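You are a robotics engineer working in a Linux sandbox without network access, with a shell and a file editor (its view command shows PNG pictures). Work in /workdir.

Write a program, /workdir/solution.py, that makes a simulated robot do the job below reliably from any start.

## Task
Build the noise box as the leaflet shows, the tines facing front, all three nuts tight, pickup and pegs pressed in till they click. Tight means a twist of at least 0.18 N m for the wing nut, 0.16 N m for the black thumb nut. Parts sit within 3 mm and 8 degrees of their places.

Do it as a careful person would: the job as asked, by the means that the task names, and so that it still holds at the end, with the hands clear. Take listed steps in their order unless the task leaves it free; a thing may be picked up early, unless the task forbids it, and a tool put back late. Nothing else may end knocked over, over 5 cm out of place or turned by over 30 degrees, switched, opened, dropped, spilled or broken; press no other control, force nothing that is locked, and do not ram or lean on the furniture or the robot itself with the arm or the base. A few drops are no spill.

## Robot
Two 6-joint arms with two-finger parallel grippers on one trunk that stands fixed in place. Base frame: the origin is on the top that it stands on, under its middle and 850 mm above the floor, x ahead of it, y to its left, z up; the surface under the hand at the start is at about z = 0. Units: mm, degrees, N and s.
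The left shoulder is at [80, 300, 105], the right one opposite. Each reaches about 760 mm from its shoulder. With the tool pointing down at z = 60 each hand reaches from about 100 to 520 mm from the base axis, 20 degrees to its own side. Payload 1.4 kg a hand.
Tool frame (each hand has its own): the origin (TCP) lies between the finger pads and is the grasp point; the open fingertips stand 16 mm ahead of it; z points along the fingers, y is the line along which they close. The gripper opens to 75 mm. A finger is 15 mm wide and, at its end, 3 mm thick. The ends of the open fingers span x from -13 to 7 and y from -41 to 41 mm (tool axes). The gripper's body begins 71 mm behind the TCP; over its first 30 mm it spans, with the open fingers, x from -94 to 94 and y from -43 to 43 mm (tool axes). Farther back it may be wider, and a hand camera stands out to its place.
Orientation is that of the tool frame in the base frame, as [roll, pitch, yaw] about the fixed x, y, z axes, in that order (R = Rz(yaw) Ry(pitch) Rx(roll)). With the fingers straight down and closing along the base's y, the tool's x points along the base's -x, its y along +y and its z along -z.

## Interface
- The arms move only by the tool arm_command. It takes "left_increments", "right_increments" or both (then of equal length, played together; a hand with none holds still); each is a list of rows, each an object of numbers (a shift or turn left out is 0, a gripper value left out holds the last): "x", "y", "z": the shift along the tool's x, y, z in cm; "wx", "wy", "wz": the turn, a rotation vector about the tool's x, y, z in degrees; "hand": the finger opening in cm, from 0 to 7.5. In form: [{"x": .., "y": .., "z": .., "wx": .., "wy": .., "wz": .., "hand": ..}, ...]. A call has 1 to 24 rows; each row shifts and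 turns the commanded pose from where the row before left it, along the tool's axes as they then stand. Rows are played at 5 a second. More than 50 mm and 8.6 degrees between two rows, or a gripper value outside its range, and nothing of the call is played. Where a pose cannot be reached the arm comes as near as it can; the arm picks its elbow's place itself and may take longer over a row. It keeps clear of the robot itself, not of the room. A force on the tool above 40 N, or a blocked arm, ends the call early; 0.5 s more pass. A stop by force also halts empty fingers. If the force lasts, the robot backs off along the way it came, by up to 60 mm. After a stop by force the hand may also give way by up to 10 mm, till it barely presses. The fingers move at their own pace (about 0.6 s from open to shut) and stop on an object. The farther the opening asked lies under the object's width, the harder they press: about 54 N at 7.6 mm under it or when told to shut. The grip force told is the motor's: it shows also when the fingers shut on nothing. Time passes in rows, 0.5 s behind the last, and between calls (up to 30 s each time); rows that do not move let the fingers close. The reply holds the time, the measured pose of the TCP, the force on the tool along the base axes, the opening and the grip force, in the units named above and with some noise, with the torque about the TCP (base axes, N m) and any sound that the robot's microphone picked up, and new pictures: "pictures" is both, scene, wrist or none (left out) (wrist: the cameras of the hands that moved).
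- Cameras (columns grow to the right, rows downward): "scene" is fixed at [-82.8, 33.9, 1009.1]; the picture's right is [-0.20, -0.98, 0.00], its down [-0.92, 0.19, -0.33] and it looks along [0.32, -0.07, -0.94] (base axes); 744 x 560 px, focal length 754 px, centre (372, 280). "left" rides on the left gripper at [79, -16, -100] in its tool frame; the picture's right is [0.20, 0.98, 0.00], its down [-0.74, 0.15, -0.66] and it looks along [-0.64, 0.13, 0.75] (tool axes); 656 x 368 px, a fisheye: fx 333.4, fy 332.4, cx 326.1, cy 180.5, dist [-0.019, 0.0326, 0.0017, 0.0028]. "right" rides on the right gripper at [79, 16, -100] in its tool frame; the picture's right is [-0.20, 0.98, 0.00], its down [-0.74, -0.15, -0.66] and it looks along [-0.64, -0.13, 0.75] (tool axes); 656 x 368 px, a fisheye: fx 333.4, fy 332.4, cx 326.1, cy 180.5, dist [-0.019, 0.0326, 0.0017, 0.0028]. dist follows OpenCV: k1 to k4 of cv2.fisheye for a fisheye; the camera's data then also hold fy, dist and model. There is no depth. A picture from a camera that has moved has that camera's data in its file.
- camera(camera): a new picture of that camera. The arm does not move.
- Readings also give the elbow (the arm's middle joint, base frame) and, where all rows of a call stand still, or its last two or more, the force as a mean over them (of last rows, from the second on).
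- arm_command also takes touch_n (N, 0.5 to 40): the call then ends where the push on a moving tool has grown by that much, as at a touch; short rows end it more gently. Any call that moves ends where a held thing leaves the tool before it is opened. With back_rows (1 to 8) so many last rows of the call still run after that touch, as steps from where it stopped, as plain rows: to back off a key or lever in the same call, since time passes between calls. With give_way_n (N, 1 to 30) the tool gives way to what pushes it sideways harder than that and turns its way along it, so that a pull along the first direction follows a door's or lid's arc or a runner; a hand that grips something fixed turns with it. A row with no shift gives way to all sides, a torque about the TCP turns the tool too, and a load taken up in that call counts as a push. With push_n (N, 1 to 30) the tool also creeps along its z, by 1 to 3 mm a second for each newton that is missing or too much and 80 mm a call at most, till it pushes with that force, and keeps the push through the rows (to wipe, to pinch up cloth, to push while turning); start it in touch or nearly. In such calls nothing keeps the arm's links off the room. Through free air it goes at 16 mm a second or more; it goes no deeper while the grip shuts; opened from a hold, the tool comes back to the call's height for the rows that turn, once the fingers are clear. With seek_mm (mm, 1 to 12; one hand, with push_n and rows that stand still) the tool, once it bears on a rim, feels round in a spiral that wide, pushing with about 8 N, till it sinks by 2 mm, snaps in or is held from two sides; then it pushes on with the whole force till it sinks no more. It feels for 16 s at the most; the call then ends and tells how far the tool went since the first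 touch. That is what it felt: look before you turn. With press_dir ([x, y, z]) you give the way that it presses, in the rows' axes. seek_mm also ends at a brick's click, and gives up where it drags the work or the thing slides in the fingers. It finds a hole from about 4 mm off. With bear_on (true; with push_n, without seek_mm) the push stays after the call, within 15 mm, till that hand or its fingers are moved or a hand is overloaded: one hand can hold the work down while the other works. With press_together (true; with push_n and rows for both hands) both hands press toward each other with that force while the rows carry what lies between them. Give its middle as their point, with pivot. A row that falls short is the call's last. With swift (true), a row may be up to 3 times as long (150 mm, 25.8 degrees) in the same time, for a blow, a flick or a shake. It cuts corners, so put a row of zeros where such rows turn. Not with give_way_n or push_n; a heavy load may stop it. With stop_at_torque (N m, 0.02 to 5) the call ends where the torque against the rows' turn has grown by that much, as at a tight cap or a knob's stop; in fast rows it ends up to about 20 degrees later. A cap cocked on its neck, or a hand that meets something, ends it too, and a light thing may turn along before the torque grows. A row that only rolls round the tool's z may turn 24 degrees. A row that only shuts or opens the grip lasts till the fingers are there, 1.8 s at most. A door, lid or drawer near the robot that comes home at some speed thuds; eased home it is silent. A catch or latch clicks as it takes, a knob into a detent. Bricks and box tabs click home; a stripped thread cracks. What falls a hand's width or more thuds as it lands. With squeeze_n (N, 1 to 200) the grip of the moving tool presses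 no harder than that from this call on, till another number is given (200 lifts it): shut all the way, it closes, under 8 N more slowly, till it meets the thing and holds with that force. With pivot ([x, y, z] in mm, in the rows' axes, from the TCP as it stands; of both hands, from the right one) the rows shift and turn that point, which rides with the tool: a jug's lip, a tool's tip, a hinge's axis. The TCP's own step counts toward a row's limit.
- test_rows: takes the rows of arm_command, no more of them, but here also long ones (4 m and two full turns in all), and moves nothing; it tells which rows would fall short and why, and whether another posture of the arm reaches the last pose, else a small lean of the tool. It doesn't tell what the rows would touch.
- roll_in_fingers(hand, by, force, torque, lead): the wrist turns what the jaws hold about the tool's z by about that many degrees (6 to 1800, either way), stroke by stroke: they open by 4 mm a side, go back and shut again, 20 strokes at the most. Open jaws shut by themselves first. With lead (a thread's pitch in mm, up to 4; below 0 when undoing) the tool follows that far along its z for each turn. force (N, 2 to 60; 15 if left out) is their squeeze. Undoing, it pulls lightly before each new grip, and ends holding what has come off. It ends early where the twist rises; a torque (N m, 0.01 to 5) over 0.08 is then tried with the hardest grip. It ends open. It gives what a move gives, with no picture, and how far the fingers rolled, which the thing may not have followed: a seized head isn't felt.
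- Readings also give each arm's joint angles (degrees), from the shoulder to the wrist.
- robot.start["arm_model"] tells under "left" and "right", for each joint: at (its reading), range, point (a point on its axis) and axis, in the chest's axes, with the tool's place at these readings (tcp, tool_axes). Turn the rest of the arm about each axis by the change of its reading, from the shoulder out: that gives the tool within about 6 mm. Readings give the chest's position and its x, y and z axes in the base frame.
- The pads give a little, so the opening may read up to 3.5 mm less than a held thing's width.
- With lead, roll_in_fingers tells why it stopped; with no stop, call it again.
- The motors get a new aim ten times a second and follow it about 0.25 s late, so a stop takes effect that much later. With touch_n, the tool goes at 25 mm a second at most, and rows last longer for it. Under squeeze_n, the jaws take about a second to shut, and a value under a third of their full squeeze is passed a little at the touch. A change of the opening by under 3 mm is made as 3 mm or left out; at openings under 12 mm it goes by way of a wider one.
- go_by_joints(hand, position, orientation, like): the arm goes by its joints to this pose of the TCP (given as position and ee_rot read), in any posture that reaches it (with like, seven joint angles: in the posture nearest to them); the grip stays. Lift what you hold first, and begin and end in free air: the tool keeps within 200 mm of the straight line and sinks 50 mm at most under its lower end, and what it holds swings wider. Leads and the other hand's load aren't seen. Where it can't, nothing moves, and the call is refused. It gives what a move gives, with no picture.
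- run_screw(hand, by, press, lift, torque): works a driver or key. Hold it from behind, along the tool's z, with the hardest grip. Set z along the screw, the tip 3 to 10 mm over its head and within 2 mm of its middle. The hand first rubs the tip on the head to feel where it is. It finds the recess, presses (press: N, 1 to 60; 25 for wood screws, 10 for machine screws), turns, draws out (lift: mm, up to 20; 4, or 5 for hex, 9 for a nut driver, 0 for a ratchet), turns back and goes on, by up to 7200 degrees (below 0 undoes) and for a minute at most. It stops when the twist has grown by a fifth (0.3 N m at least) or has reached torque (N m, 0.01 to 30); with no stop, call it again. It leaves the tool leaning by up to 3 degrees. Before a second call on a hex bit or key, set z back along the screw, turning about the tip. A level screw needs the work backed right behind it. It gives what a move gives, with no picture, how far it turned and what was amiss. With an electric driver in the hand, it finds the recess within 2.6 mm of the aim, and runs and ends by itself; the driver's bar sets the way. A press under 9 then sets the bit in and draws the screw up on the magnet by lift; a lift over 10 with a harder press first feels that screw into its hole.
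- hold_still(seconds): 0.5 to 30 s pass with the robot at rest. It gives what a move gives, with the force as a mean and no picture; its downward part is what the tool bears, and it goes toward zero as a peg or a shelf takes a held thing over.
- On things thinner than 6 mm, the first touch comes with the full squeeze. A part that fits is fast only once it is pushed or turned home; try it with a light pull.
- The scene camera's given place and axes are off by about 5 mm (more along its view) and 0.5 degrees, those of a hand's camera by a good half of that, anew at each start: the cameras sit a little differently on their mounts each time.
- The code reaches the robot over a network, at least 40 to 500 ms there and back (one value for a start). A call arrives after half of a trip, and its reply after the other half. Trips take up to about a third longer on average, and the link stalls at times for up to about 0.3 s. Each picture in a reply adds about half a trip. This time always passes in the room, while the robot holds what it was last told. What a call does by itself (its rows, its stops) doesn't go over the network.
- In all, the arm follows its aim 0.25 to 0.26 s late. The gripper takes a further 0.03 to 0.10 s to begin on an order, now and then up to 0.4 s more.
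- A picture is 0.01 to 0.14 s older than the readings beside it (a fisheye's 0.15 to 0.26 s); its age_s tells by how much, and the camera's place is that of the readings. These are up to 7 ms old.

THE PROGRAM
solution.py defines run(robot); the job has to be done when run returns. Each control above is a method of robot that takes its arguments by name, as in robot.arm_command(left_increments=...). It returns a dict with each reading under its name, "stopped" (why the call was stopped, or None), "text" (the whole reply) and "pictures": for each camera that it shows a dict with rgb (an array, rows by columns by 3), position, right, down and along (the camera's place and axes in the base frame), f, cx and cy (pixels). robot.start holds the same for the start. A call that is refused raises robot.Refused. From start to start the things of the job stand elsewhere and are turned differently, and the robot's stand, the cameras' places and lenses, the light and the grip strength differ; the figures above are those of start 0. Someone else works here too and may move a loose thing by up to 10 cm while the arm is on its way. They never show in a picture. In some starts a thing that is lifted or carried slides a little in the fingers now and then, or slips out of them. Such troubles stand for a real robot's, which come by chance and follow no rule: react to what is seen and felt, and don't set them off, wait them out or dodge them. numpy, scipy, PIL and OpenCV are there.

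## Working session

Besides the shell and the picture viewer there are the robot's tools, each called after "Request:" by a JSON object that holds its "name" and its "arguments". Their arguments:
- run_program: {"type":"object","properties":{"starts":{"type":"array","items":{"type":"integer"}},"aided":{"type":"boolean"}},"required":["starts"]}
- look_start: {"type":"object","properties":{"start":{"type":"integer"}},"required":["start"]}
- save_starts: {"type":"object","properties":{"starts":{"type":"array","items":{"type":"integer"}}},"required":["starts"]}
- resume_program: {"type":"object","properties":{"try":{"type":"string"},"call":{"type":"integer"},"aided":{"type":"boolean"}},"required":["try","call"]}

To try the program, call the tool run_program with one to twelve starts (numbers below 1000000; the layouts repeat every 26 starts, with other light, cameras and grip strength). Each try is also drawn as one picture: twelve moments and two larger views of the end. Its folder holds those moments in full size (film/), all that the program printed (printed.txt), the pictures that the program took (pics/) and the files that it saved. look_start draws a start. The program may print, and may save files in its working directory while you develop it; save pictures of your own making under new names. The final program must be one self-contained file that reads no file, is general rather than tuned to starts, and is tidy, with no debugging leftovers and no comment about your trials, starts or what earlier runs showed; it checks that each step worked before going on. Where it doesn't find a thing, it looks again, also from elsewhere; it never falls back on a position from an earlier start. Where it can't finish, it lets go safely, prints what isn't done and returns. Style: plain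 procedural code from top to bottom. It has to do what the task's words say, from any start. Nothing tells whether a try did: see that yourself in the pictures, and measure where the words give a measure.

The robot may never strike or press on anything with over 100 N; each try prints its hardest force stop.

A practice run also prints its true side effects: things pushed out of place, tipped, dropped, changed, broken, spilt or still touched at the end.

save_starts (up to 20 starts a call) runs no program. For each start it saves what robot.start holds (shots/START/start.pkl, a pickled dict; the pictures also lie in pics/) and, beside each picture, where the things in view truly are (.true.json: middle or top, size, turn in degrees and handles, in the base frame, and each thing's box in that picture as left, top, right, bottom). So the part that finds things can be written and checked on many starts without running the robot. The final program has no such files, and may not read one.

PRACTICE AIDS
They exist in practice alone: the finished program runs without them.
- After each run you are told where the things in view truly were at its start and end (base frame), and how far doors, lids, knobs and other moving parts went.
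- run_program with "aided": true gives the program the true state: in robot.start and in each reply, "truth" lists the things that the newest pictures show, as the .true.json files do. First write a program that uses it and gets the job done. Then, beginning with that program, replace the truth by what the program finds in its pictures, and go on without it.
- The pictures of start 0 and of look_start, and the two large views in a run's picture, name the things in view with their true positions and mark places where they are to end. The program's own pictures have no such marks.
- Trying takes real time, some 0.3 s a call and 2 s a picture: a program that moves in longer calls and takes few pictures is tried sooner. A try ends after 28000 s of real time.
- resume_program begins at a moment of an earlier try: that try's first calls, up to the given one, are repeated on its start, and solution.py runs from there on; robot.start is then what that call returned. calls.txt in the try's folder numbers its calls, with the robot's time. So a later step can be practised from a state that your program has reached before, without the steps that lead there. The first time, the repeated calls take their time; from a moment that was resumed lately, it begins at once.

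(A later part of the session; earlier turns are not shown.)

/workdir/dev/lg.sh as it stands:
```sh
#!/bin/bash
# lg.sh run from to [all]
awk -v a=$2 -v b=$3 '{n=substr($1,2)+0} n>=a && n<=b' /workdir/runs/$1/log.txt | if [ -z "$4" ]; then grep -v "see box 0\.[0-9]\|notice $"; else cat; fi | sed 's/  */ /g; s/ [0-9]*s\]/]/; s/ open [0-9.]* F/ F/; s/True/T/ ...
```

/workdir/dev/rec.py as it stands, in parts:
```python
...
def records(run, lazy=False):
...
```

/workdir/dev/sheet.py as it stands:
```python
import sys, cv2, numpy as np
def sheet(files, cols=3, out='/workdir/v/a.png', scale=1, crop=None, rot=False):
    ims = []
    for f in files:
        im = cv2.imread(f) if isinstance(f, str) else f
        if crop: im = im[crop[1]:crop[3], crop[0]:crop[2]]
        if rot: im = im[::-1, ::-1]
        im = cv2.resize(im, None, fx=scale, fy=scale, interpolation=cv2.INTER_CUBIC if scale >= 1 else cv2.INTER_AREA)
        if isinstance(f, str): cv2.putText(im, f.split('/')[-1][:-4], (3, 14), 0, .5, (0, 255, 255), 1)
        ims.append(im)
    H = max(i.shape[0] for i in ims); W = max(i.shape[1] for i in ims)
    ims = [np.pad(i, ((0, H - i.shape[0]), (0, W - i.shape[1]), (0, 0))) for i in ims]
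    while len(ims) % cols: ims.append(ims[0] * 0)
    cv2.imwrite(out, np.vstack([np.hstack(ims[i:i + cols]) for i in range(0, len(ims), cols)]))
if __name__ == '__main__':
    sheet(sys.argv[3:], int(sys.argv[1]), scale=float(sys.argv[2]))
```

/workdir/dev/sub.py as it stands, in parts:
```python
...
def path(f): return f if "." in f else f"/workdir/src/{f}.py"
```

Request:
{"name": "run_program", "arguments": {"starts": [167,168,169,170,171,172], "aided": true}}

```text
start 167: the program ran to its end; ended at 2812 s after 1311 calls; force stops 0; side effects: none; picture: runs/039_start167/film.png
truly, at the start (base frame, mm): noise box body middle [196.0, -32.0, 55.0], turned -114.0 degrees; walnut bridge middle [397.0, -288.0, 5.0], turned -89.0 degrees; tine comb middle [412.0, 116.0, 5.0], turned -106.0 degrees; long black sleeve middle [190.0, -226.0, 15.0], turned -94.0 degrees; large bell middle [159.0, -315.0, 12.0], turned -71.0 degrees; short white sleeve middle [365.0, -145.0, 11.0], turned -94.0 degrees; small bell middle [251.0, -272.0, 10.0], turned -89.0 degrees; wing nut middle [430.0, -27.0, 9.0], turned -23.0 degrees; wing nut middle [397.0, -87.0, 9.0], turned 8.0 degrees; orange pickup middle [394.0, -187.0, 11.0], turned -98.0 degrees; black thumb nut middle [338.0, -227.0, 5.0], turned -115.0 degrees; short spring peg middle [282.0, 193.0, 36.0], turned -75.0 degrees; long spring peg middle [313.0, 247.0, 50.0], turned -75.0 degrees; red tone peg middle [228.0, 224.0, 35.0], turned -75.0 degrees; yellow tone peg middle [324.0, 204.0, 43.0], turned -75.0 degrees; green tone peg middle [239.0, 181.0, 51.0], turned -75.0 degrees
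truly, at the end (base frame, mm): noise box body middle [196.0, -32.0, 55.0], turned -114.0 degrees; walnut bridge middle [212.0, 34.0, 48.0], turned 66.0 degrees; tine comb middle [190.0, 45.0, 58.0], turned -113.0 degrees; long black sleeve middle [136.0, -100.0, 58.0], turned 108.0 degrees; large bell middle [136.0, -100.0, 64.0], turned -94.0 degrees; short white sleeve middle [136.0, -100.0, 87.0], turned -117.0 degrees; small bell middle [136.0, -100.0, 91.0], turned -3.0 degrees; wing nut middle [200.0, 7.0, 76.0], turned 4.0 degrees; wing nut middle [225.0, 62.0, 76.0], turned -27.0 degrees; orange pickup middle [163.0, -33.0, 44.0], turned -30.0 degrees; black thumb nut middle [136.0, -100.0, 111.0], turned 156.0 degrees; short spring peg middle [225.0, -101.0, 61.0], turned -146.0 degrees; long spring peg middle [205.0, -146.0, 75.0], turned 86.0 degrees; red tone peg middle [289.0, 45.0, 60.0], turned -158.0 degrees; yellow tone peg middle [313.0, 172.0, 7.0], turned -75.0 degrees; green tone peg middle [262.0, -17.0, 76.0], turned -128.0 degrees
left wing nut OK 104+85 [([430,-27,9],0),([396,-87,9],0)] 
right wing nut OK 189+83 [([276,-15,52],0),([225,62,76],0)] 
black sleeve OK 305+128 [([222,-197,7],90)] 
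large bell OK 433+66 [([163,-316,12],0)] 
white sleeve OK 499+64 [([327,-107,11],0)] 
small bell OK 563+71 [([197,-135,53],0)] 
thumb nut OK 634+70 [([336,-227,5],0)] 
red peg OK 704+71 [([228,224,35],0)] 
yellow peg FAILED 775+174 [([296,162,7],89)] the fingers missed |the fingers missed |the fingers missed |the fingers missed 
short spring OK 1015+152 [([356,-60,8],90)] the fingers do not get round 
long spring OK 1167+144 [([368,119,8],90)]  is no longer in its place

start 168: the program ran to its end; ended at 2248 s after 1198 calls; force stops 0; side effects: none; picture: runs/039_start168/film.png
truly, at the start (base frame, mm): noise box body middle [246.0, -23.0, 55.0], turned -83.0 degrees; walnut bridge middle [534.0, -256.0, 5.0], turned -94.0 degrees; tine comb middle [360.0, 195.0, 5.0], turned -115.0 degrees; long black sleeve middle [358.0, -215.0, 15.0], turned -102.0 degrees; large bell middle [258.0, -288.0, 12.0], turned -75.0 degrees; short white sleeve middle [251.0, -211.0, 11.0], turned -110.0 degrees; small bell middle [351.0, -287.0, 10.0], turned -60.0 degrees; wing nut middle [471.0, -25.0, 9.0], turned -48.0 degrees; wing nut middle [436.0, -92.0, 9.0], turned -10.0 degrees; orange pickup middle [424.0, -147.0, 11.0], turned -94.0 degrees; black thumb nut middle [375.0, -157.0, 5.0], turned -94.0 degrees; short spring peg middle [193.0, 205.0, 36.0], turned -99.0 degrees; long spring peg middle [244.0, 242.0, 50.0], turned -99.0 degrees; red tone peg middle [157.0, 255.0, 35.0], turned -99.0 degrees; yellow tone peg middle [237.0, 198.0, 43.0], turned -99.0 degrees; green tone peg middle [150.0, 212.0, 51.0], turned -99.0 degrees
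truly, at the end (base frame, mm): noise box body middle [246.0, -23.0, 55.0], turned -83.0 degrees; walnut bridge middle [226.0, 42.0, 48.0], turned -83.0 degrees; tine comb middle [201.0, 40.0, 58.0], turned -82.0 degrees; large bell middle [229.0, -112.0, 64.0], turned -22.0 degrees; small bell middle [229.0, -112.0, 91.0], turned -36.0 degrees; wing nut middle [229.0, 13.0, 76.0], turned -161.0 degrees; wing nut middle [222.0, 73.0, 76.0], turned -44.0 degrees; orange pickup middle [218.0, -41.0, 44.0], turned -49.0 degrees; black thumb nut middle [229.0, -112.0, 111.0], turned -137.0 degrees; short spring peg middle [306.0, -68.0, 61.0], turned 151.0 degrees; long spring peg middle [312.0, -114.0, 75.0], turned -19.0 degrees; red tone peg middle [286.0, 91.0, 60.0], turned 143.0 degrees; yellow tone peg middle [290.0, 57.0, 68.0], turned -82.0 degrees; green tone peg middle [294.0, 24.0, 76.0], turned -124.0 degrees; blue tone peg middle [298.0, -10.0, 84.0], turned 42.0 degrees; noise box leaflet middle [607.0, 63.0, 133.0], turned -88.0 degrees
truly, parts that move: fume fan switch turns from -12 (shut) to 12 (open) degrees: -12 at the start, -12 to -12 on the way, -12 at the end
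pickup OK 210+65 [([409,-154,11],0)] 
black sleeve OK 275+59 [([358,-216,15],0)] 
small bell OK 388+63 [([351,-287,10],0)] 
thumb nut OK 451+71 [([374,-157,5],0)] 
green peg OK 576+234 [([264,28,50],89)]  has left its hole| has left its hole| has left its hole
blue peg OK 810+82 [([224,135,7],89)] 
short spring OK 892+109 [([202,148,8],90)] 
long spring OK 1001+197 [([323,148,8],90)] the fingers missed | is not seen on its seat

start 169: the program ran to its end; ended at 2762 s after 1420 calls; force stops 0; side effects: none; picture: runs/039_start169/film.png
truly, at the start (base frame, mm): noise box body middle [203.0, -24.0, 55.0], turned -98.0 degrees; walnut bridge middle [452.0, -285.0, 5.0], turned -84.0 degrees; tine comb middle [367.0, 68.0, 5.0], turned -113.0 degrees; long black sleeve middle [201.0, -206.0, 15.0], turned -85.0 degrees; large bell middle [233.0, -297.0, 12.0], turned -99.0 degrees; short white sleeve middle [325.0, -134.0, 11.0], turned -89.0 degrees; small bell middle [329.0, -280.0, 10.0], turned -57.0 degrees; wing nut middle [392.0, -52.0, 9.0], turned 1.0 degrees; wing nut middle [384.0, -143.0, 9.0], turned 2.0 degrees; orange pickup middle [339.0, -84.0, 11.0], turned -92.0 degrees; black thumb nut middle [367.0, -197.0, 5.0], turned -111.0 degrees; short spring peg middle [240.0, 208.0, 36.0], turned -68.0 degrees; long spring peg middle [264.0, 265.0, 50.0], turned -68.0 degrees; red tone peg middle [183.0, 232.0, 35.0], turned -68.0 degrees; yellow tone peg middle [281.0, 225.0, 43.0], turned -68.0 degrees; green tone peg middle [199.0, 192.0, 51.0], turned -68.0 degrees
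truly, at the end (base frame, mm): noise box body middle [203.0, -24.0, 55.0], turned -98.0 degrees; walnut bridge middle [200.0, 45.0, 48.0], turned 82.0 degrees; tine comb middle [177.0, 49.0, 58.0], turned -98.0 degrees; large bell middle [162.0, -105.0, 64.0], turned -42.0 degrees; small bell middle [162.0, -105.0, 91.0], turned 15.0 degrees; wing nut middle [196.0, 16.0, 76.0], turned 6.0 degrees; wing nut middle [205.0, 75.0, 76.0], turned 131.0 degrees; orange pickup middle [171.0, -33.0, 44.0], turned -84.0 degrees; black thumb nut middle [163.0, -105.0, 111.0], turned -132.0 degrees; short spring peg middle [249.0, -83.0, 61.0], turned -98.0 degrees; long spring peg middle [242.0, -130.0, 75.0], turned -83.0 degrees; red tone peg middle [272.0, 75.0, 60.0], turned 94.0 degrees; yellow tone peg middle [267.0, 42.0, 68.0], turned -112.0 degrees; green tone peg middle [262.0, 8.0, 76.0], turned -82.0 degrees; blue tone peg middle [257.0, -26.0, 84.0], turned -176.0 degrees; noise box leaflet middle [555.0, -3.0, 133.0], turned -91.0 degrees
truly, parts that move: fume fan switch turns from -12 (shut) to 12 (open) degrees: -12 at the start, -12 to -12 on the way, -12 at the end
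left wing nut OK 113+79 [([392,-52,9],0),([366,-107,9],0)] 
right wing nut OK 192+90 [([279,-19,52],0),([205,75,76],0)] 
pickup OK 282+66 [([338,-84,11],0)] 
black sleeve OK 348+89 [([205,-214,7],90)] 
large bell OK 437+61 [([217,-152,55],0)] 
small bell OK 527+71 [([238,-128,53],0)] 
thumb nut OK 598+103 [([264,-112,48],0)] 
red peg OK 701+279 [([118,169,7],88)]  has left its hole| has left its hole| has left its hole
yellow peg OK 980+60 [([281,224,43],0)] 
green peg OK 1040+101 [([165,131,7],89)] 
blue peg OK 1141+142 [([214,142,7],89)] 
short spring OK 1283+104 [([240,208,36],0)]

start 170: the program ran to its end; ended at 3727 s after 1630 calls; force stops 0; side effects: none; picture: runs/039_start170/film.png
truly, at the start (base frame, mm): noise box body middle [218.0, 1.0, 55.0], turned -75.0 degrees; walnut bridge middle [459.0, -260.0, 5.0], turned -90.0 degrees; tine comb middle [379.0, 75.0, 5.0], turned -88.0 degrees; long black sleeve middle [268.0, -248.0, 15.0], turned -79.0 degrees; large bell middle [171.0, -271.0, 12.0], turned -97.0 degrees; short white sleeve middle [217.0, -171.0, 11.0], turned -100.0 degrees; small bell middle [280.0, -300.0, 10.0], turned -101.0 degrees; wing nut middle [386.0, -10.0, 9.0], turned -14.0 degrees; wing nut middle [377.0, -99.0, 9.0], turned 32.0 degrees; orange pickup middle [401.0, -192.0, 11.0], turned -104.0 degrees; black thumb nut middle [300.0, -208.0, 5.0], turned -108.0 degrees; short spring peg middle [250.0, 229.0, 36.0], turned -83.0 degrees; long spring peg middle [288.0, 278.0, 50.0], turned -83.0 degrees; red tone peg middle [201.0, 267.0, 35.0], turned -83.0 degrees; yellow tone peg middle [293.0, 234.0, 43.0], turned -83.0 degrees; green tone peg middle [206.0, 223.0, 51.0], turned -83.0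 degrees
truly, at the end (base frame, mm): noise box body middle [243.0, 51.0, 55.0], turned -96.0 degrees; walnut bridge middle [238.0, 120.0, 48.0], turned -96.0 degrees; tine comb middle [214.0, 122.0, 58.0], turned -95.0 degrees; large bell middle [205.0, -32.0, 64.0], turned 60.0 degrees; small bell middle [205.0, -32.0, 91.0], turned -60.0 degrees; wing nut middle [242.0, 150.0, 76.0], turned 170.0 degrees; wing nut middle [235.0, 90.0, 76.0], turned -54.0 degrees; orange pickup middle [211.0, 41.0, 44.0], turned -44.0 degrees; black thumb nut middle [205.0, -31.0, 112.0], turned 180.0 degrees; short spring peg middle [247.0, 199.0, 8.0], turned 103.0 degrees; long spring peg middle [285.0, -54.0, 75.0], turned -158.0 degrees; red tone peg middle [365.0, 183.0, 7.0], turned 66.0 degrees; yellow tone peg middle [216.0, 207.0, 7.0], turned 103.0 degrees; green tone peg middle [301.0, 85.0, 76.0], turned -82.0 degrees; blue tone peg middle [297.0, 52.0, 84.0], turned -18.0 degrees; noise box leaflet middle [565.0, 77.0, 133.0], turned -91.0 degrees
truly, parts that move: fume fan switch turns from -12 (shut) to 12 (open) degrees: -12 at the start, -12 to -12 on the way, -12 at the end
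pickup OK 168+63 [([407,-190,11],0)] 
black sleeve OK 231+66 [([264,-158,15],0)] 
small bell OK 362+70 [([312,-207,15],14)] 
thumb nut OK 432+89 [([298,-185,5],0)] 
red peg OK 521+261 [([168,263,20],119)] row 2 (row 2: the arm would meet the robot's body; short by 4.0 mm and 1.0 degrees)"]|the way to  is blocked|row 3 (row 3: the arm would meet the robot's body; short by 4.0 mm and 0.0 degrees)"]|the way to  is blocked|row 6 (row 6: the arm would meet the robot's body; short by 6.0 mm and 1.0 degrees)"]|row 4 (row 4: the arm would meet the robot's body; short by 4.0 mm and 1.0 degrees)"]|row 3 (row 3: the arm would meet the robot's body; short by 14.0 mm and 3.0 degrees)"]|row 4 (row 4: the arm would meet the robot's body; short by 13.0 mm and 3.0 degrees)"]|row 3 (row 3: the arm would meet the robot's body; short by 20.0 mm and 4.0 degrees)"]|row 4 (row 4: the arm would meet the robot's body; short by 19.0 mm and 4.0 degrees)"]|row 4 (row 4: the arm would meet the robot's body; short by 25.0 mm and 5.0 degrees)"]|row 3 (row 3: the arm would meet the robot's body; short by 14.0 mm and 3.0 degrees)"]|row 3 (row 3: the arm would meet the robot's body; short by 17.0 mm and 4.0 degrees)"]|row 4 (row 4: the arm would meet the robot's body; short by 11.0 mm and 2.0 degrees)"]| does not click
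yellow peg FAILED 782+262 [([261,200,7],89)] there is no room to take |the fingers missed |the fingers missed |the fingers missed 
green peg OK 1044+64 [([203,226,51],0)] 
blue peg OK 1108+266 [([245,103,64],83)]  does not go on|the place of  is out of reach| cannot be fitted as it is held
short spring FAILED 1374+183 [([303,202,8],90)] the fingers missed |the fingers missed |the fingers missed |the fingers missed 
long spring OK 1557+73 [([413,11,8],90)]

start 171: the program ran to its end; ended at 4110 s after 1735 calls; force stops 0; side effects: none; picture: runs/039_start171/film.png
truly, at the start (base frame, mm): noise box body middle [301.0, -23.0, 55.0], turned -92.0 degrees; walnut bridge middle [466.0, -290.0, 5.0], turned -62.0 degrees; tine comb middle [317.0, 209.0, 5.0], turned -101.0 degrees; long black sleeve middle [213.0, -198.0, 15.0], turned -101.0 degrees; large bell middle [208.0, -286.0, 12.0], turned -117.0 degrees; short white sleeve middle [294.0, -205.0, 11.0], turned -78.0 degrees; small bell middle [378.0, -274.0, 10.0], turned -88.0 degrees; wing nut middle [440.0, -41.0, 9.0], turned -6.0 degrees; wing nut middle [434.0, -86.0, 9.0], turned 22.0 degrees; orange pickup middle [306.0, -270.0, 11.0], turned -70.0 degrees; black thumb nut middle [455.0, -163.0, 5.0], turned -105.0 degrees; short spring peg middle [186.0, 149.0, 36.0], turned -90.0 degrees; long spring peg middle [230.0, 193.0, 50.0], turned -90.0 degrees; red tone peg middle [142.0, 193.0, 35.0], turned -90.0 degrees; yellow tone peg middle [230.0, 149.0, 43.0], turned -90.0 degrees; green tone peg middle [142.0, 149.0, 51.0], turned -90.0 degrees
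truly, at the end (base frame, mm): noise box body middle [306.0, -25.0, 55.0], turned -95.0 degrees; walnut bridge middle [299.0, 44.0, 48.0], turned 85.0 degrees; tine comb middle [275.0, 46.0, 58.0], turned -95.0 degrees; large bell middle [270.0, -108.0, 64.0], turned -17.0 degrees; small bell middle [270.0, -108.0, 91.0], turned -24.0 degrees; wing nut middle [142.0, -147.0, 6.0], turned 76.0 degrees; wing nut middle [301.0, 74.0, 76.0], turned -149.0 degrees; orange pickup middle [275.0, -36.0, 44.0], turned 5.0 degrees; black thumb nut middle [271.0, -108.0, 112.0], turned -179.0 degrees; short spring peg middle [355.0, -82.0, 61.0], turned 105.0 degrees; long spring peg middle [352.0, -129.0, 75.0], turned 37.0 degrees; red tone peg middle [368.0, 78.0, 60.0], turned -125.0 degrees; yellow tone peg middle [365.0, 45.0, 68.0], turned -95.0 degrees; green tone peg middle [363.0, 11.0, 76.0], turned -80.0 degrees; blue tone peg middle [199.0, 126.0, 7.0], turned -100.0 degrees; noise box leaflet middle [609.0, 16.0, 133.0], turned -92.0 degrees
left wing nut OK 100+170 [([440,-41,9],0),([437,3,7],90)]  is no longer in its place
right wing nut FAILED 270+229 [([396,-20,7],90),([293,75,76],0)]  is no longer in its place|the fingers missed | is no longer in its place|the held thing left the tool; the commanded pose is now the measured one []| cannot be lifted
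black sleeve OK 533+79 [([244,-163,15],0)]  is not seen in the fingers
large bell OK 612+61 [([227,-274,12],0)] 
small bell OK 700+113 [([313,-130,53],0)] 
yellow peg OK 892+61 [([230,149,43],0)] 
blue peg FAILED 981+418 [([195,119,7],89)] the fingers missed |the fingers missed |the fingers missed |the fingers missed 
short spring OK 1399+135 [([339,-77,52],90)] the fingers missed 
long spring OK 1534+201 [([441,-154,8],90)] the held thing left the tool; the commanded pose is now the measured one []| cannot be lifted| is no longer in its place

start 172: the program ran to its end; ended at 4478 s after 1841 calls; force stops 1, the hardest at 40 N; side effects: none; picture: runs/039_start172/film.png
truly, at the start (base frame, mm): noise box body middle [295.0, 11.0, 55.0], turned -84.0 degrees; walnut bridge middle [437.0, -296.0, 5.0], turned -83.0 degrees; tine comb middle [442.0, 88.0, 5.0], turned -95.0 degrees; long black sleeve middle [163.0, -139.0, 15.0], turned -102.0 degrees; large bell middle [160.0, -222.0, 12.0], turned -58.0 degrees; short white sleeve middle [287.0, -250.0, 11.0], turned -72.0 degrees; small bell middle [312.0, -299.0, 10.0], turned -89.0 degrees; wing nut middle [423.0, -48.0, 9.0], turned -8.0 degrees; wing nut middle [356.0, -160.0, 9.0], turned -10.0 degrees; orange pickup middle [422.0, -140.0, 11.0], turned -84.0 degrees; black thumb nut middle [374.0, -266.0, 5.0], turned -71.0 degrees; short spring peg middle [265.0, 222.0, 36.0], turned -57.0 degrees; long spring peg middle [278.0, 282.0, 50.0], turned -57.0 degrees; red tone peg middle [204.0, 235.0, 35.0], turned -57.0 degrees; yellow tone peg middle [302.0, 245.0, 43.0], turned -57.0 degrees; green tone peg middle [228.0, 198.0, 51.0], turned -57.0 degrees
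truly, at the end (base frame, mm): noise box body middle [280.0, 7.0, 55.0], turned -85.0 degrees; walnut bridge middle [262.0, 74.0, 48.0], turned 95.0 degrees; tine comb middle [239.0, 72.0, 58.0], turned -85.0 degrees; large bell middle [261.0, -82.0, 64.0], turned -56.0 degrees; small bell middle [260.0, -81.0, 91.0], turned -143.0 degrees; wing nut middle [265.0, 44.0, 76.0], turned -56.0 degrees; wing nut middle [260.0, 103.0, 76.0], turned 147.0 degrees; orange pickup middle [252.0, -10.0, 45.0], turned 30.0 degrees; black thumb nut middle [260.0, -81.0, 112.0], turned 108.0 degrees; short spring peg middle [416.0, 285.0, 8.0], turned -151.0 degrees; long spring peg middle [344.0, -89.0, 75.0], turned 97.0 degrees; red tone peg middle [325.0, 119.0, 60.0], turned -13.0 degrees; yellow tone peg middle [309.0, 153.0, 7.0], turned -86.0 degrees; green tone peg middle [331.0, 51.0, 76.0], turned 56.0 degrees; blue tone peg middle [334.0, 18.0, 84.0], turned 150.0 degrees; noise box leaflet middle [603.0, -95.0, 133.0], turned -87.0 degrees
truly, parts that move: fume fan switch turns from -12 (shut) to 12 (open) degrees: -12 at the start, -12 to -12 on the way, -12 at the end
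left wing nut OK 98+287 [([423,-48,9],0),([341,-75,50],90)]  is no longer in its place|the fingers missed | is no longer in its place
right wing nut OK 385+89 [([356,-28,52],0),([273,107,76],0)] 
pickup OK 474+123 [([425,-139,11],0)] 
black sleeve OK 597+60 [([168,-131,15],0)] 
white sleeve OK 693+79 [([303,-137,11],0)] 
small bell OK 772+66 [([251,-219,10],0)] 
thumb nut OK 838+72 [([344,-166,5],0)] 
red peg OK 910+112 [([195,231,25],88)] 
yellow peg FAILED 1022+102 [([309,153,7],89)] there is no room to take |there is no room to take |there is no room to take |there is no room to take 
green peg OK 1124+105 [([208,223,25],89)] 
blue peg OK 1229+172 [([301,120,67],66)] the force on the tool passed its limit at 40 N (the readings are from after the stop); the commanded pose is now the measured one []| has left its hole| cannot be fitted as it is held| cannot be fitted as it is held
short spring FAILED 1401+180 nodrop  has left its hole| has left its hole| has left its hole| has left its hole|the fingers do not get round 
long spring OK 1581+260 [([368,179,8],90)] the fingers do not get round | is no longer in its place
```

```bash
cd /workdir; dev/lg.sh 039_start167 790 950 | grep -v "^\[[0-9]*\] *play\|nudge" | head -120
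```

```text
[791] SLIP yellow peg [311.3 132.1 165.2]
[791] travel left False [311.3 132.1 165.2]
[791] TROUBLE the yellow peg did not get to its place
[795] travel left T [273.5 301.5 336.7]
[797] FELL [([296.0, 162.0, 7.0], 89)]
[797] STATE 797 fell yellow peg
[799] travel left T [251.6 32.5 129.9]
[801] see box 1.0 0.98/1.96 213 [-1.1 1.7 0 0.2 0 0.2]
[801] mounted yellow peg False 0.31/0.52 21 z 0 yaw 0
[804] travel left T [261.8 -0.3 129.9]
[805] see box 1.0 1.00/1.94 189 [0.7 1.2 -0.1 0 -0.1 0]
[805] mounted yellow peg False 0.34/0.50 30 z 0 yaw 0
[807] travel left T [277.7 135.3 163.3]
[810] travel left T [332.4 170.1 160.9]
[811] notice leaflet [467.7 -74.9 0] t0 h171 moved 12
[813] travel left T [275.1 166.2 159.7]
[816] travel left T [265.3 246.4 142.5]
[819] travel left T [146.5 236.5 155.1]
[822] travel left T [330.0 79.8 170.9]
[826] travel left T [307.1 132.9 157.9]
[827] agreed [317.1 180.4 6.0] t90 h-159 1.64 1.70
[827] FOUND yellow peg [317.1 180.4 6.0] t90 h-159 22 
[827] SEIZE yellow peg ('left', 'w32 o58', '[0 0.3 -0.9]')
[827] PLAN yellow peg ('left', 'tilt -29') fallen [317.1 180.4 6.0] t90 h-159 fits blind world 0 31.874926622378837
[830] travel left T [300.0 170.7 83.3]
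[831] see box 1.0 0.98/1.51 296 [0.5 -0.2 0.3 -0.1 -0.4 0]
[833] see box 1.0 1.00/1.61 251 [0.4 0.2 -0.1 0 -0.4 0]
[833] settle T 0 [-1.6 -1.8 -0.1 -0.2 0.2 -0.2]
[834] glide T [-1.9 -0.7 -0.7 -0.1 0.2 -0.2]
[835] see box 1.0 0.99/1.64 200 [0.9 -0.2 0.2 0 -0.3 -0.2]
[836] settle T 1 [-0.1 -0.3 0.1 0 -0.6 -0.4]
[837] see box 1.0 0.99/1.63 200 [0.1 0 -0.2 -0.1 -0.1 -0.1]
[838] TROUBLE the fingers missed the yellow peg
[842] travel left T [272.5 302.1 336.9]
[845] travel left T [250.7 32.1 131.4]
[847] see box 1.0 0.98/1.97 218 [-1.0 0.7 -0.2 0.1 0.2 0.1]
[847] mounted yellow peg False 0.25/0.46 17 z 0 yaw 0
[850] travel left T [260.9 -2.5 129.6]
[851] see box 1.0 0.98/1.90 195 [1.1 0.6 0.1 -0.1 -0.1 0]
[851] mounted yellow peg False 0.24/0.59 18 z 0 yaw 0
[853] travel left T [275.8 190.4 162.0]
[856] travel left T [322.9 165.2 123.0]
[859] travel left T [307.1 136.6 162.4]
[860] agreed [328.4 183.9 0.2] t82 h-162 0.90 1.68
[860] FOUND yellow peg [328.4 183.9 0.2] t82 h-162 9 
[860] SEIZE yellow peg ('right', 'w24 o50', '[-0.6 -0.3 -0.8]')
[860] PLAN yellow peg ('right', 'tilt 31') fallen [328.4 183.9 0.2] t82 h-162 fits blind world 36 24.2590707773621
[861] travel left T [273.0 303.9 337.5]
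[864] travel right T [274.4 159.0 88.9]
[867] settle T 0 [-1.4 2.1 -0.4 0.1 0 0.5]
[868] glide T [-0.5 1.5 -0.6 0.1 0 0.4]
[874] settle T 5 [0.7 -0.4 -0.1 0.8 1.2 0.5]
[876] TROUBLE the fingers missed the yellow peg
[881] travel right T [284.3 -292.8 346.8]
[883] travel left T [253.6 29.6 128.8]
[884] see box 1.0 0.97/1.96 221 [-1.4 0.9 -0.2 0.1 0.1 0.1]
[884] mounted yellow peg False 0.29/0.50 19 z 0 yaw 0
[887] travel left T [262.3 -3.6 127.7]
[888] see box 1.0 0.99/1.88 202 [0.9 0.5 0 0 0 0]
[888] mounted yellow peg False 0.30/0.70 22 z 0 yaw 0
[890] travel left T [286.9 193.8 161.3]
[894] travel left T [327.6 166.4 122.4]
[897] travel left T [317.9 139.0 162.2]
[898] agreed [331.4 184.5 2.4] t84 h-165 0.91 1.63
[898] FOUND yellow peg [331.4 184.5 2.4] t84 h-165 10 blind
[898] SEIZE yellow peg ('left', 'w29 o55', '[0 -0.3 -0.9]')
[898] PLAN yellow peg ('left', 'tilt 25') fallen [331.4 184.5 2.4] t84 h-165 fits blind world 0 28.641169945403142
[902] travel left T [280.3 163.0 85.5]
[905] settle T 0 [-0.1 -0.4 -0.5 -0.2 0.3 0]
[906] glide T [0.1 -0.1 -0.1 -0.1 0.2 -0.1]
[908] settle T 1 [0.1 -0.3 0.5 -0.3 -0.1 -0.1]
[910] TROUBLE the fingers missed the yellow peg
[915] travel left T [272.5 301.7 337.0]
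[918] travel left T [254.7 29.6 131.7]
[920] see box 1.0 0.96/1.95 207 [-1.1 1.5 0 0.1 0 0.2]
[920] mounted yellow peg False 0.33/0.53 22 z 0 yaw 0
[923] travel left T [263.8 -2.3 129.4]
[924] see box 1.0 0.98/1.89 194 [0.2 0.8 -0.1 0 0 0]
[924] mounted yellow peg False 0.36/0.69 27 z 0 yaw 0
[926] travel left T [290.5 194.8 162.7]
[929] travel left T [318.9 136.7 162.3]
[932] travel left T [282.9 216.6 155.6]
[933] see box 1.0 0.97/1.72 214 [0.5 0 0.1 0.1 -0.1 0]
[933] agreed [320.2 180.9 3.3] t87 h-166 1.68 1.39
[933] FOUND yellow peg [320.2 180.9 3.3] t87 h-166 9 
[933] SEIZE yellow peg ('left', 'w58 o75', '[-0.3 0.3 -0.9]')
[933] PLAN yellow peg ('left', 'tilt -14') fallen [320.2 180.9 3.3] t87 h-166 fits blind world 18 58.07516761056668
[935] travel left T [266.1 174.0 88.6]
[938] settle T 0 [-1.1 -0.7 -1.0 -0.3 0.1 -0.6]
[939] glide T [-0.8 -0.4 -1.6 -0.1 0 -0.4]
[942] settle T 2 [0.3 -0.3 -0.8 -0.3 -0.6 -0.2]
[944] TROUBLE the fingers missed the yellow peg
[948] travel left T [272.7 301.3 337.6]
[949] STATE 949 before green peg
[949] PLAN green peg ('left', 'tilt 8')
```

```bash
cd /workdir; cat dev/dbg.py dev/show.py dev/w1.py
```

```text
"""wraps lib functions for logging"""
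from tru import *
from rec import Rec
import sys, time, traceback
LOG = {}
def log(*a):
    print(f"[{LOG['R'].n} {session['reply']['time_s']:.0f}s]", *a, file=LOG['f']); LOG['f'].flush()
def wrap_fn(name, after):
    f = getattr(lib, name)
    def g(*a, **k):
        n = LOG['R'].n; r = f(*a, **k); after(r, LOG['R'].n - n, *a, **k); return r
    setattr(lib, name, g)
def fmt(v): return '[' + ' '.join(f'{x:.1f}' for x in np.ravel(v)) + ']'
def pose_txt(T): return f'{fmt(T[:3, 3])} t{np.degrees(np.arccos(np.clip(T[2, 2], -1, 1))):.0f} h{np.degrees(np.arctan2(T[1, 2], T[0, 2])):.0f}'
def hook(robot):
    R = Rec(robot); LOG.update(R=R, f=open('log.txt', 'w'), fits=open('fits.pkl', 'wb'), last=None, quiet=False)
    def a_fit(r, n, picture, shape, X, doubt, blockers=(), reaches=None):
        name = next((k for k, s in SHAPES.items() if s is shape), 'fingers'); h = picture['camera']
        r['count'] = int(r['edge'].get('found', np.zeros(1)).sum()); r['merit'] = lib.merit(picture, name, r) if name in PAINTS else 0
        LOG['last'] = (r, untwist(inverse(X) @ r['pose'])); r['start'] = X; LOG['both'] = LOG.get('both', [])[-1:] + [LOG['last']]
        if LOG['quiet'] and r['merit'] < 1.2: return
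        pickle.dump(dict(name=name, n=R.n, cam=h, pose=r['pose'], start=X, share=r['share'], merit=r['merit'], pixels=r['edge']['pixels'].astype(np.float32), found=r['edge'].get('found'), k=LOG.get('k' + str(h), 0), quiet=LOG['quiet'],
                         C=camera_pose(picture), seat=camera_seat(h) if h in SIDE else None, opening=arms[h]['opening'] if h in SIDE else None, held=bool(h in SIDE and arms[h]['load']), layout=None if LOG['quiet'] else layout()), LOG['fits']); LOG['fits'].flush()
    wrap_fn('fit', a_fit)
    f0 = lib.sight
    def sight_(*a):
        LOG['quiet'] = True; r = f0(*a); LOG['quiet'] = False; LOG['last'] = None; return r
    lib.sight = sight_
    n0 = lib.notice
    def notice_(p):
        old = dict(things); n0(p)
        log('  notice', '; '.join(f"{k} {pose_txt(T)}" + (f" moved {length(T[:3, 3] - old[k][:3, 3]):.0f}" if k in old else ' new') for k, T in things.items() if k not in racked and (k not in old or length(T[:3, 3] - old[k][:3, 3]) > 6)))
    lib.notice = notice_
    def a_snap(r, n, cam): LOG['k' + cam] = LOG.get('k' + cam, 0) + 1; LOG['last'] = None
    wrap_fn('snap', a_snap)
    def q(F): return f"{F['share']:.2f}/{F['merit']:.2f} {F['count']}"
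    def a_see(r, n, picture, name, *a, **k):
        if LOG['last']: F, d = LOG['last']; log('  see', name, f'{r or 0:.1f}', q(F), fmt(d))
        LOG['last'] = None
    wrap_fn('see', a_see)
    def a_load(r, n, picture, *a, **k):
        hand = picture['camera']; L = arms[hand]['load']; X = lib.load_in_box(hand); (F, d), (G, e) = LOG['both'][-2:]
        took = r and np.allclose(L['pose'], camera_seat(hand) @ G['pose'])
        log('  load', r, q(F), fmt(d), f"SLID {q(G)} {fmt(untwist(inverse(F['start']) @ G['pose']))}" if took or not r else '', 'rel', fmt(untwist(inverse(shift(*SEATS[L['name']]) @ pose(rz(L['turn']))) @ X)), 'open', arms[hand]['opening'], 'F', fmt(session['reply'][hand + '_wrist_force']))
    wrap_fn('see_load', a_load)
    def a_mounted(r, n, picture, name, *a, **k):
        F, d = LOG['last']; log('  mounted', name, r, q(F), 'z', f'{mounted[name][2, 3] - SEATS[name][2]:.1f} yaw {yaw_of(mounted[name]):.0f}')
    wrap_fn('see_mounted', a_mounted)
    wrap_fn('turn_nut', lambda r, n, hand, name: log(' turned', hand, f'{r[0]:.0f}', r[1], n, 'Tz', session['reply'][hand + '_wrist_torque'][2], 'box', fmt(belief['mean'][SLOT['box']])))
    wrap_fn('settle', lambda r, n, hand, T, tol, point=(0, 0, 0), *a, **k: log(' settle', r, n, fmt(miss(hand, T, point))))
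    def a_bear(r, n, hand, T, point, force): log(' bear', force, r, fmt(miss(hand, T, point)), 'F', fmt(session['reply'][hand + '_wrist_force']))
    wrap_fn('bear_down', a_bear)
    wrap_fn('feel_height', lambda r, n, hand, h: log(' felt', fmt(lib.off_seat(hand))))
    wrap_fn('plan_turn', lambda r, n, hand: log(' turn', r))
    wrap_fn('dip', lambda r, n, hand, d: log(' dip', f'{d:.1f}', r))
    wrap_fn('glide', lambda r, n, hand, T, *a, **k: log(' glide', r, fmt(miss(hand, T, (0, 0, 0)))))
    wrap_fn('travel', lambda r, n, hand, q, *a, **k: log(' travel', hand, r, fmt(true_tool(hand)[:3, 3])))
    wrap_fn('plan_grip', lambda r, n, name, *a, **k: log('PLAN', name, r and (r['hand'], 'tilt %.0f' % np.degrees(np.arcsin(-r['grip'][2, 0]))), *(['fallen', pose_txt(things[name]), 'fits', r and r['kind'], r and 'world %.0f' % np.degrees(np.arcsin(-(things[name] @ r['grip'])[2, 0])), r and r['width']] if lib.lies(things[name]) else [])))
    wrap_fn('plan_release', lambda r, n, hand: log('RELEASE', r is not None and (pose_txt(r @ arms[hand]['load']['pose']), 'world %.0f' % np.degrees(np.arctan2(-r[2, 0], -r[2, 2])), 'low %.0f' % place(r @ arms[hand]['load']['pose'], SHAPES[arms[hand]['load']['name']]['points'])[:, 2].min())))
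    wrap_fn('search', lambda r, n, name: log('FOUND', name, pose_txt(things[name]) if name in things else '-', n, 'blind' * session['blind']))
    wrap_fn('agreed', lambda r, n, name, a, b: r is not None and log('  agreed', pose_txt(r), f'{a[2]:.2f} {b[2]:.2f}'))
    wrap_fn('plan_seizure', lambda r, n, name: log('SEIZE', name, r and (r['hand'], f"w{r['width']:.0f} o{r['opening']:.0f}", fmt((things[name] @ r['grip'])[2, :3]))))
    nd = lib.need
    def need_(done, c):
        if not done: log('TROUBLE', c)
        nd(done, c)
    lib.need = need_
    def a_note(r, n, reply):
        for l in reply.get('text', '').split('\n'):
            if 'heard' in l: log('SOUND', l, 'F', fmt(reply['left_wrist_force']), fmt(reply['right_wrist_force']))
        if reply.get('stopped'): log('STOP', reply['stopped'][:90])
    wrap_fn('note', a_note)
    return R


def truth_now(robot):
    return robot.camera(camera='scene').get('truth')
def save(tag=''):
    pickle.dump((belief, arms, things, mounted, {k: v for k, v in session.items() if k not in ('robot', 'reply')}, racked, clicked, lost, fallen), open(f'state{LOG["R"].n + LOG.get("base", 0)}.pkl', 'wb')); log('STATE', LOG['R'].n + LOG.get('base', 0), tag)
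def restore(R, run, n):
    import glob
    S = pickle.load(open(glob.glob(f'/workdir/runs/{run}*/state{n}.pkl')[0], 'rb'))
    for d, s in zip((belief, arms, things, mounted, session), S): d.update(s)
    from rec import records, full
    R.start = dict(R.start, pictures=full(records(glob.glob(f'/workdir/runs/0*_start' + run.split('start')[1] + '/pics/000_scene.png')[0].split('/')[3])[0][2])['pictures'])
    racked.intersection_update(S[5]); clicked.update(S[6] if len(S) > 6 else ()); lost.update(S[7] if len(S) > 7 else {}); fallen.update(S[8] if len(S) > 8 else ()); session.update(robot=R, reply=dict(R.start, time_s=R.start.get('time_s', 0))); LOG['base'] = n
"""show.py run cols size  n[:name] ...  -> crops of the fits made after call n"""
import sys, pickle, glob, cv2, numpy as np
from sheet import sheet
def fits(run):
    run = min(glob.glob(f'/workdir/runs/{run}*'), key=len); f = open(run + '/fits.pkl', 'rb'); out = []
    files = {c: sorted(glob.glob(f'{run}/pics/*_{c}.png'), key=lambda x: int(x.split('/')[-1].split('_')[0])) for c in ('left', 'right', 'scene')}
    while True:
        try: d = pickle.load(f)
        except Exception: return out
        if d['cam'] and d['k'] < len(files[d['cam']]): d['file'] = files[d['cam']][d['k']]; out.append(d)
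def tile(ds, size, dots=True, margin=14, gamma=.75, whole=False):
    im = cv2.imread(ds[0]['file']); im = (255 * (im / 255.) ** gamma).astype(np.uint8); uv = ds[-1]['pixels']
    if whole or not len(uv): k = size / im.shape[1]; o = np.zeros(2); out = (size, int(im.shape[0] * k))
    else: c = (uv.min(0) + uv.max(0)) / 2; r = int(np.ptp(uv, axis=0).max() / 2 + margin); o = np.round(c - r); k = size / (2 * r); out = (size, size)
    im = cv2.warpAffine(im, np.array([[k, 0, (0.5 - o[0]) * k - .5], [0, k, (0.5 - o[1]) * k - .5]]), out, flags=cv2.INTER_CUBIC)
    for d in ds if dots else []:
        for u, r in zip(d['pixels'], d['found'] if d['found'] is not None else np.zeros(len(d['pixels']))):
            cv2.circle(im, tuple(np.round(((u - o + .5) * k - .5) * 8).astype(int).tolist()), 8, (0, 255, 0) if r else (0, 0, 255), -1, cv2.LINE_AA, 3)
    cv2.putText(im, f"{ds[-1]['n']} {ds[-1]['name']} {ds[-1]['share']:.2f}", (3, 14), 0, .45, (0, 255, 255), 1); return im
if __name__ == '__main__':
    F = fits(sys.argv[1]); ims = []
    for a in sys.argv[4:]:
        whole, dots = 'w' in a, 'r' not in a; n = int(a.strip('wrq')); ds = [d for d in F if d['n'] == n and (d['quiet'] == ('q' in a))]
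        if ds: ims.append(tile(ds, int(sys.argv[3]), dots, whole=whole))
        else: print('no fit at', n)
    sheet(ims, int(sys.argv[2]))
# why is there no grip: w1.py RUN state name [x y z yaw]
from tru import *
import sys, glob
def load_state(run, n):
    s = int(run.split('start')[1]); d, T = shot(s % 26); begin(Fake(d))
    S = pickle.load(open(f'/workdir/runs/{run}/state{n}.pkl', 'rb'))
    for dd, ss in zip((belief, arms, things, mounted, session), S): dd.update(ss)
    racked.intersection_update(S[5]); clicked.update(S[6]); lost.update(S[7]); fallen.update(S[8])
if __name__ == '__main__':
    run, n, name = sys.argv[1], int(sys.argv[2]), sys.argv[3]
    load_state(run, n)
    if len(sys.argv) > 4:
        x, y, z, yaw = map(float, sys.argv[4:8]); things[name] = pose(rz(yaw), (x, y, z))
    print('part', things[name][:3, 3].round(), yaw_of(things[name]), 'leaflet', things['leaflet'][:3, 3].round(), yaw_of(things['leaflet']), 'box', landmark('box')[:3, 3].round())
    for hand in SIDE:
        tips = place(grip_on(name, 0, 0), TIPS[:3, 3])
        at_pick, at_seat = (obstacles(hand, name, place(T, tips)) for T in (things[name], seat_pose(name)))
        wide = hand_balls(hand, min(GRIPS[name][1] + 22, 75)); rise = head_room(name, grip_on(name, 0, 0)) + 3
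        for h in (0, 180) if name in PERIODS else range(0, 360, 30):
            out = []
            for tilt in (-40, -32, -24, -16, -8, 0, 8, 16, 24, 32, 40):
                T = things[name] @ grip_on(name, h, tilt); path = [joints_for(hand, shift(0, 0, z) @ T) for z in (-4, 0, rise / 2, rise)]
                s = seat_cost(hand, name, grip_on(name, h, tilt), at_seat)
                out.append(('--' if any(q is None for q in path) else '%.0f' % min(clearance(hand, q, wide, at_pick, 20) for q in path[1:])) + ('/%.0f' % s if s < np.inf else '/x'))
            print(hand, h, ' '.join(out))
```

```bash
cd /workdir/dev; export OMP_NUM_THREADS=1; python3 show.py 039_start167 2 656 831wr 835wr 837wr 826wqr; python3 - <<'E'
import pickle,glob
import sys
sys.path.insert(0,'.')
from rec import records
for r in records('039_start167')[836:840]:
    print(r[0], {k:(v if k!='left_increments' else v[0]) for k,v in r[1].items()}, r[2].get('left_opening'), r[2].get('left_finger_force'))
E
```

```text
no fit at 826
arm_command {'left_increments': {'x': -0.08437417228271613, 'y': 0.21597297371612853, 'z': -0.008361913250406871, 'wx': -0.28225813683232376, 'wy': 0.027399369024606265, 'wz': -0.161058385035791}} 57.4 0.1
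camera {'camera': 'left'} None None
arm_command {'left_increments': {'x': 0.0, 'y': 0.0, 'z': 0.0, 'wx': 0.0, 'wy': 0.0, 'wz': 0.0, 'hand': 0.0}} 0.0 41.6
go_by_joints {'hand': 'left', 'position': [313.0888673172986, 153.00347157143426, 34.114769691236916], 'orientation': [160.32475405940937, 2.0109815307988788, 134.5900763956684]} 0.0 42.6
```

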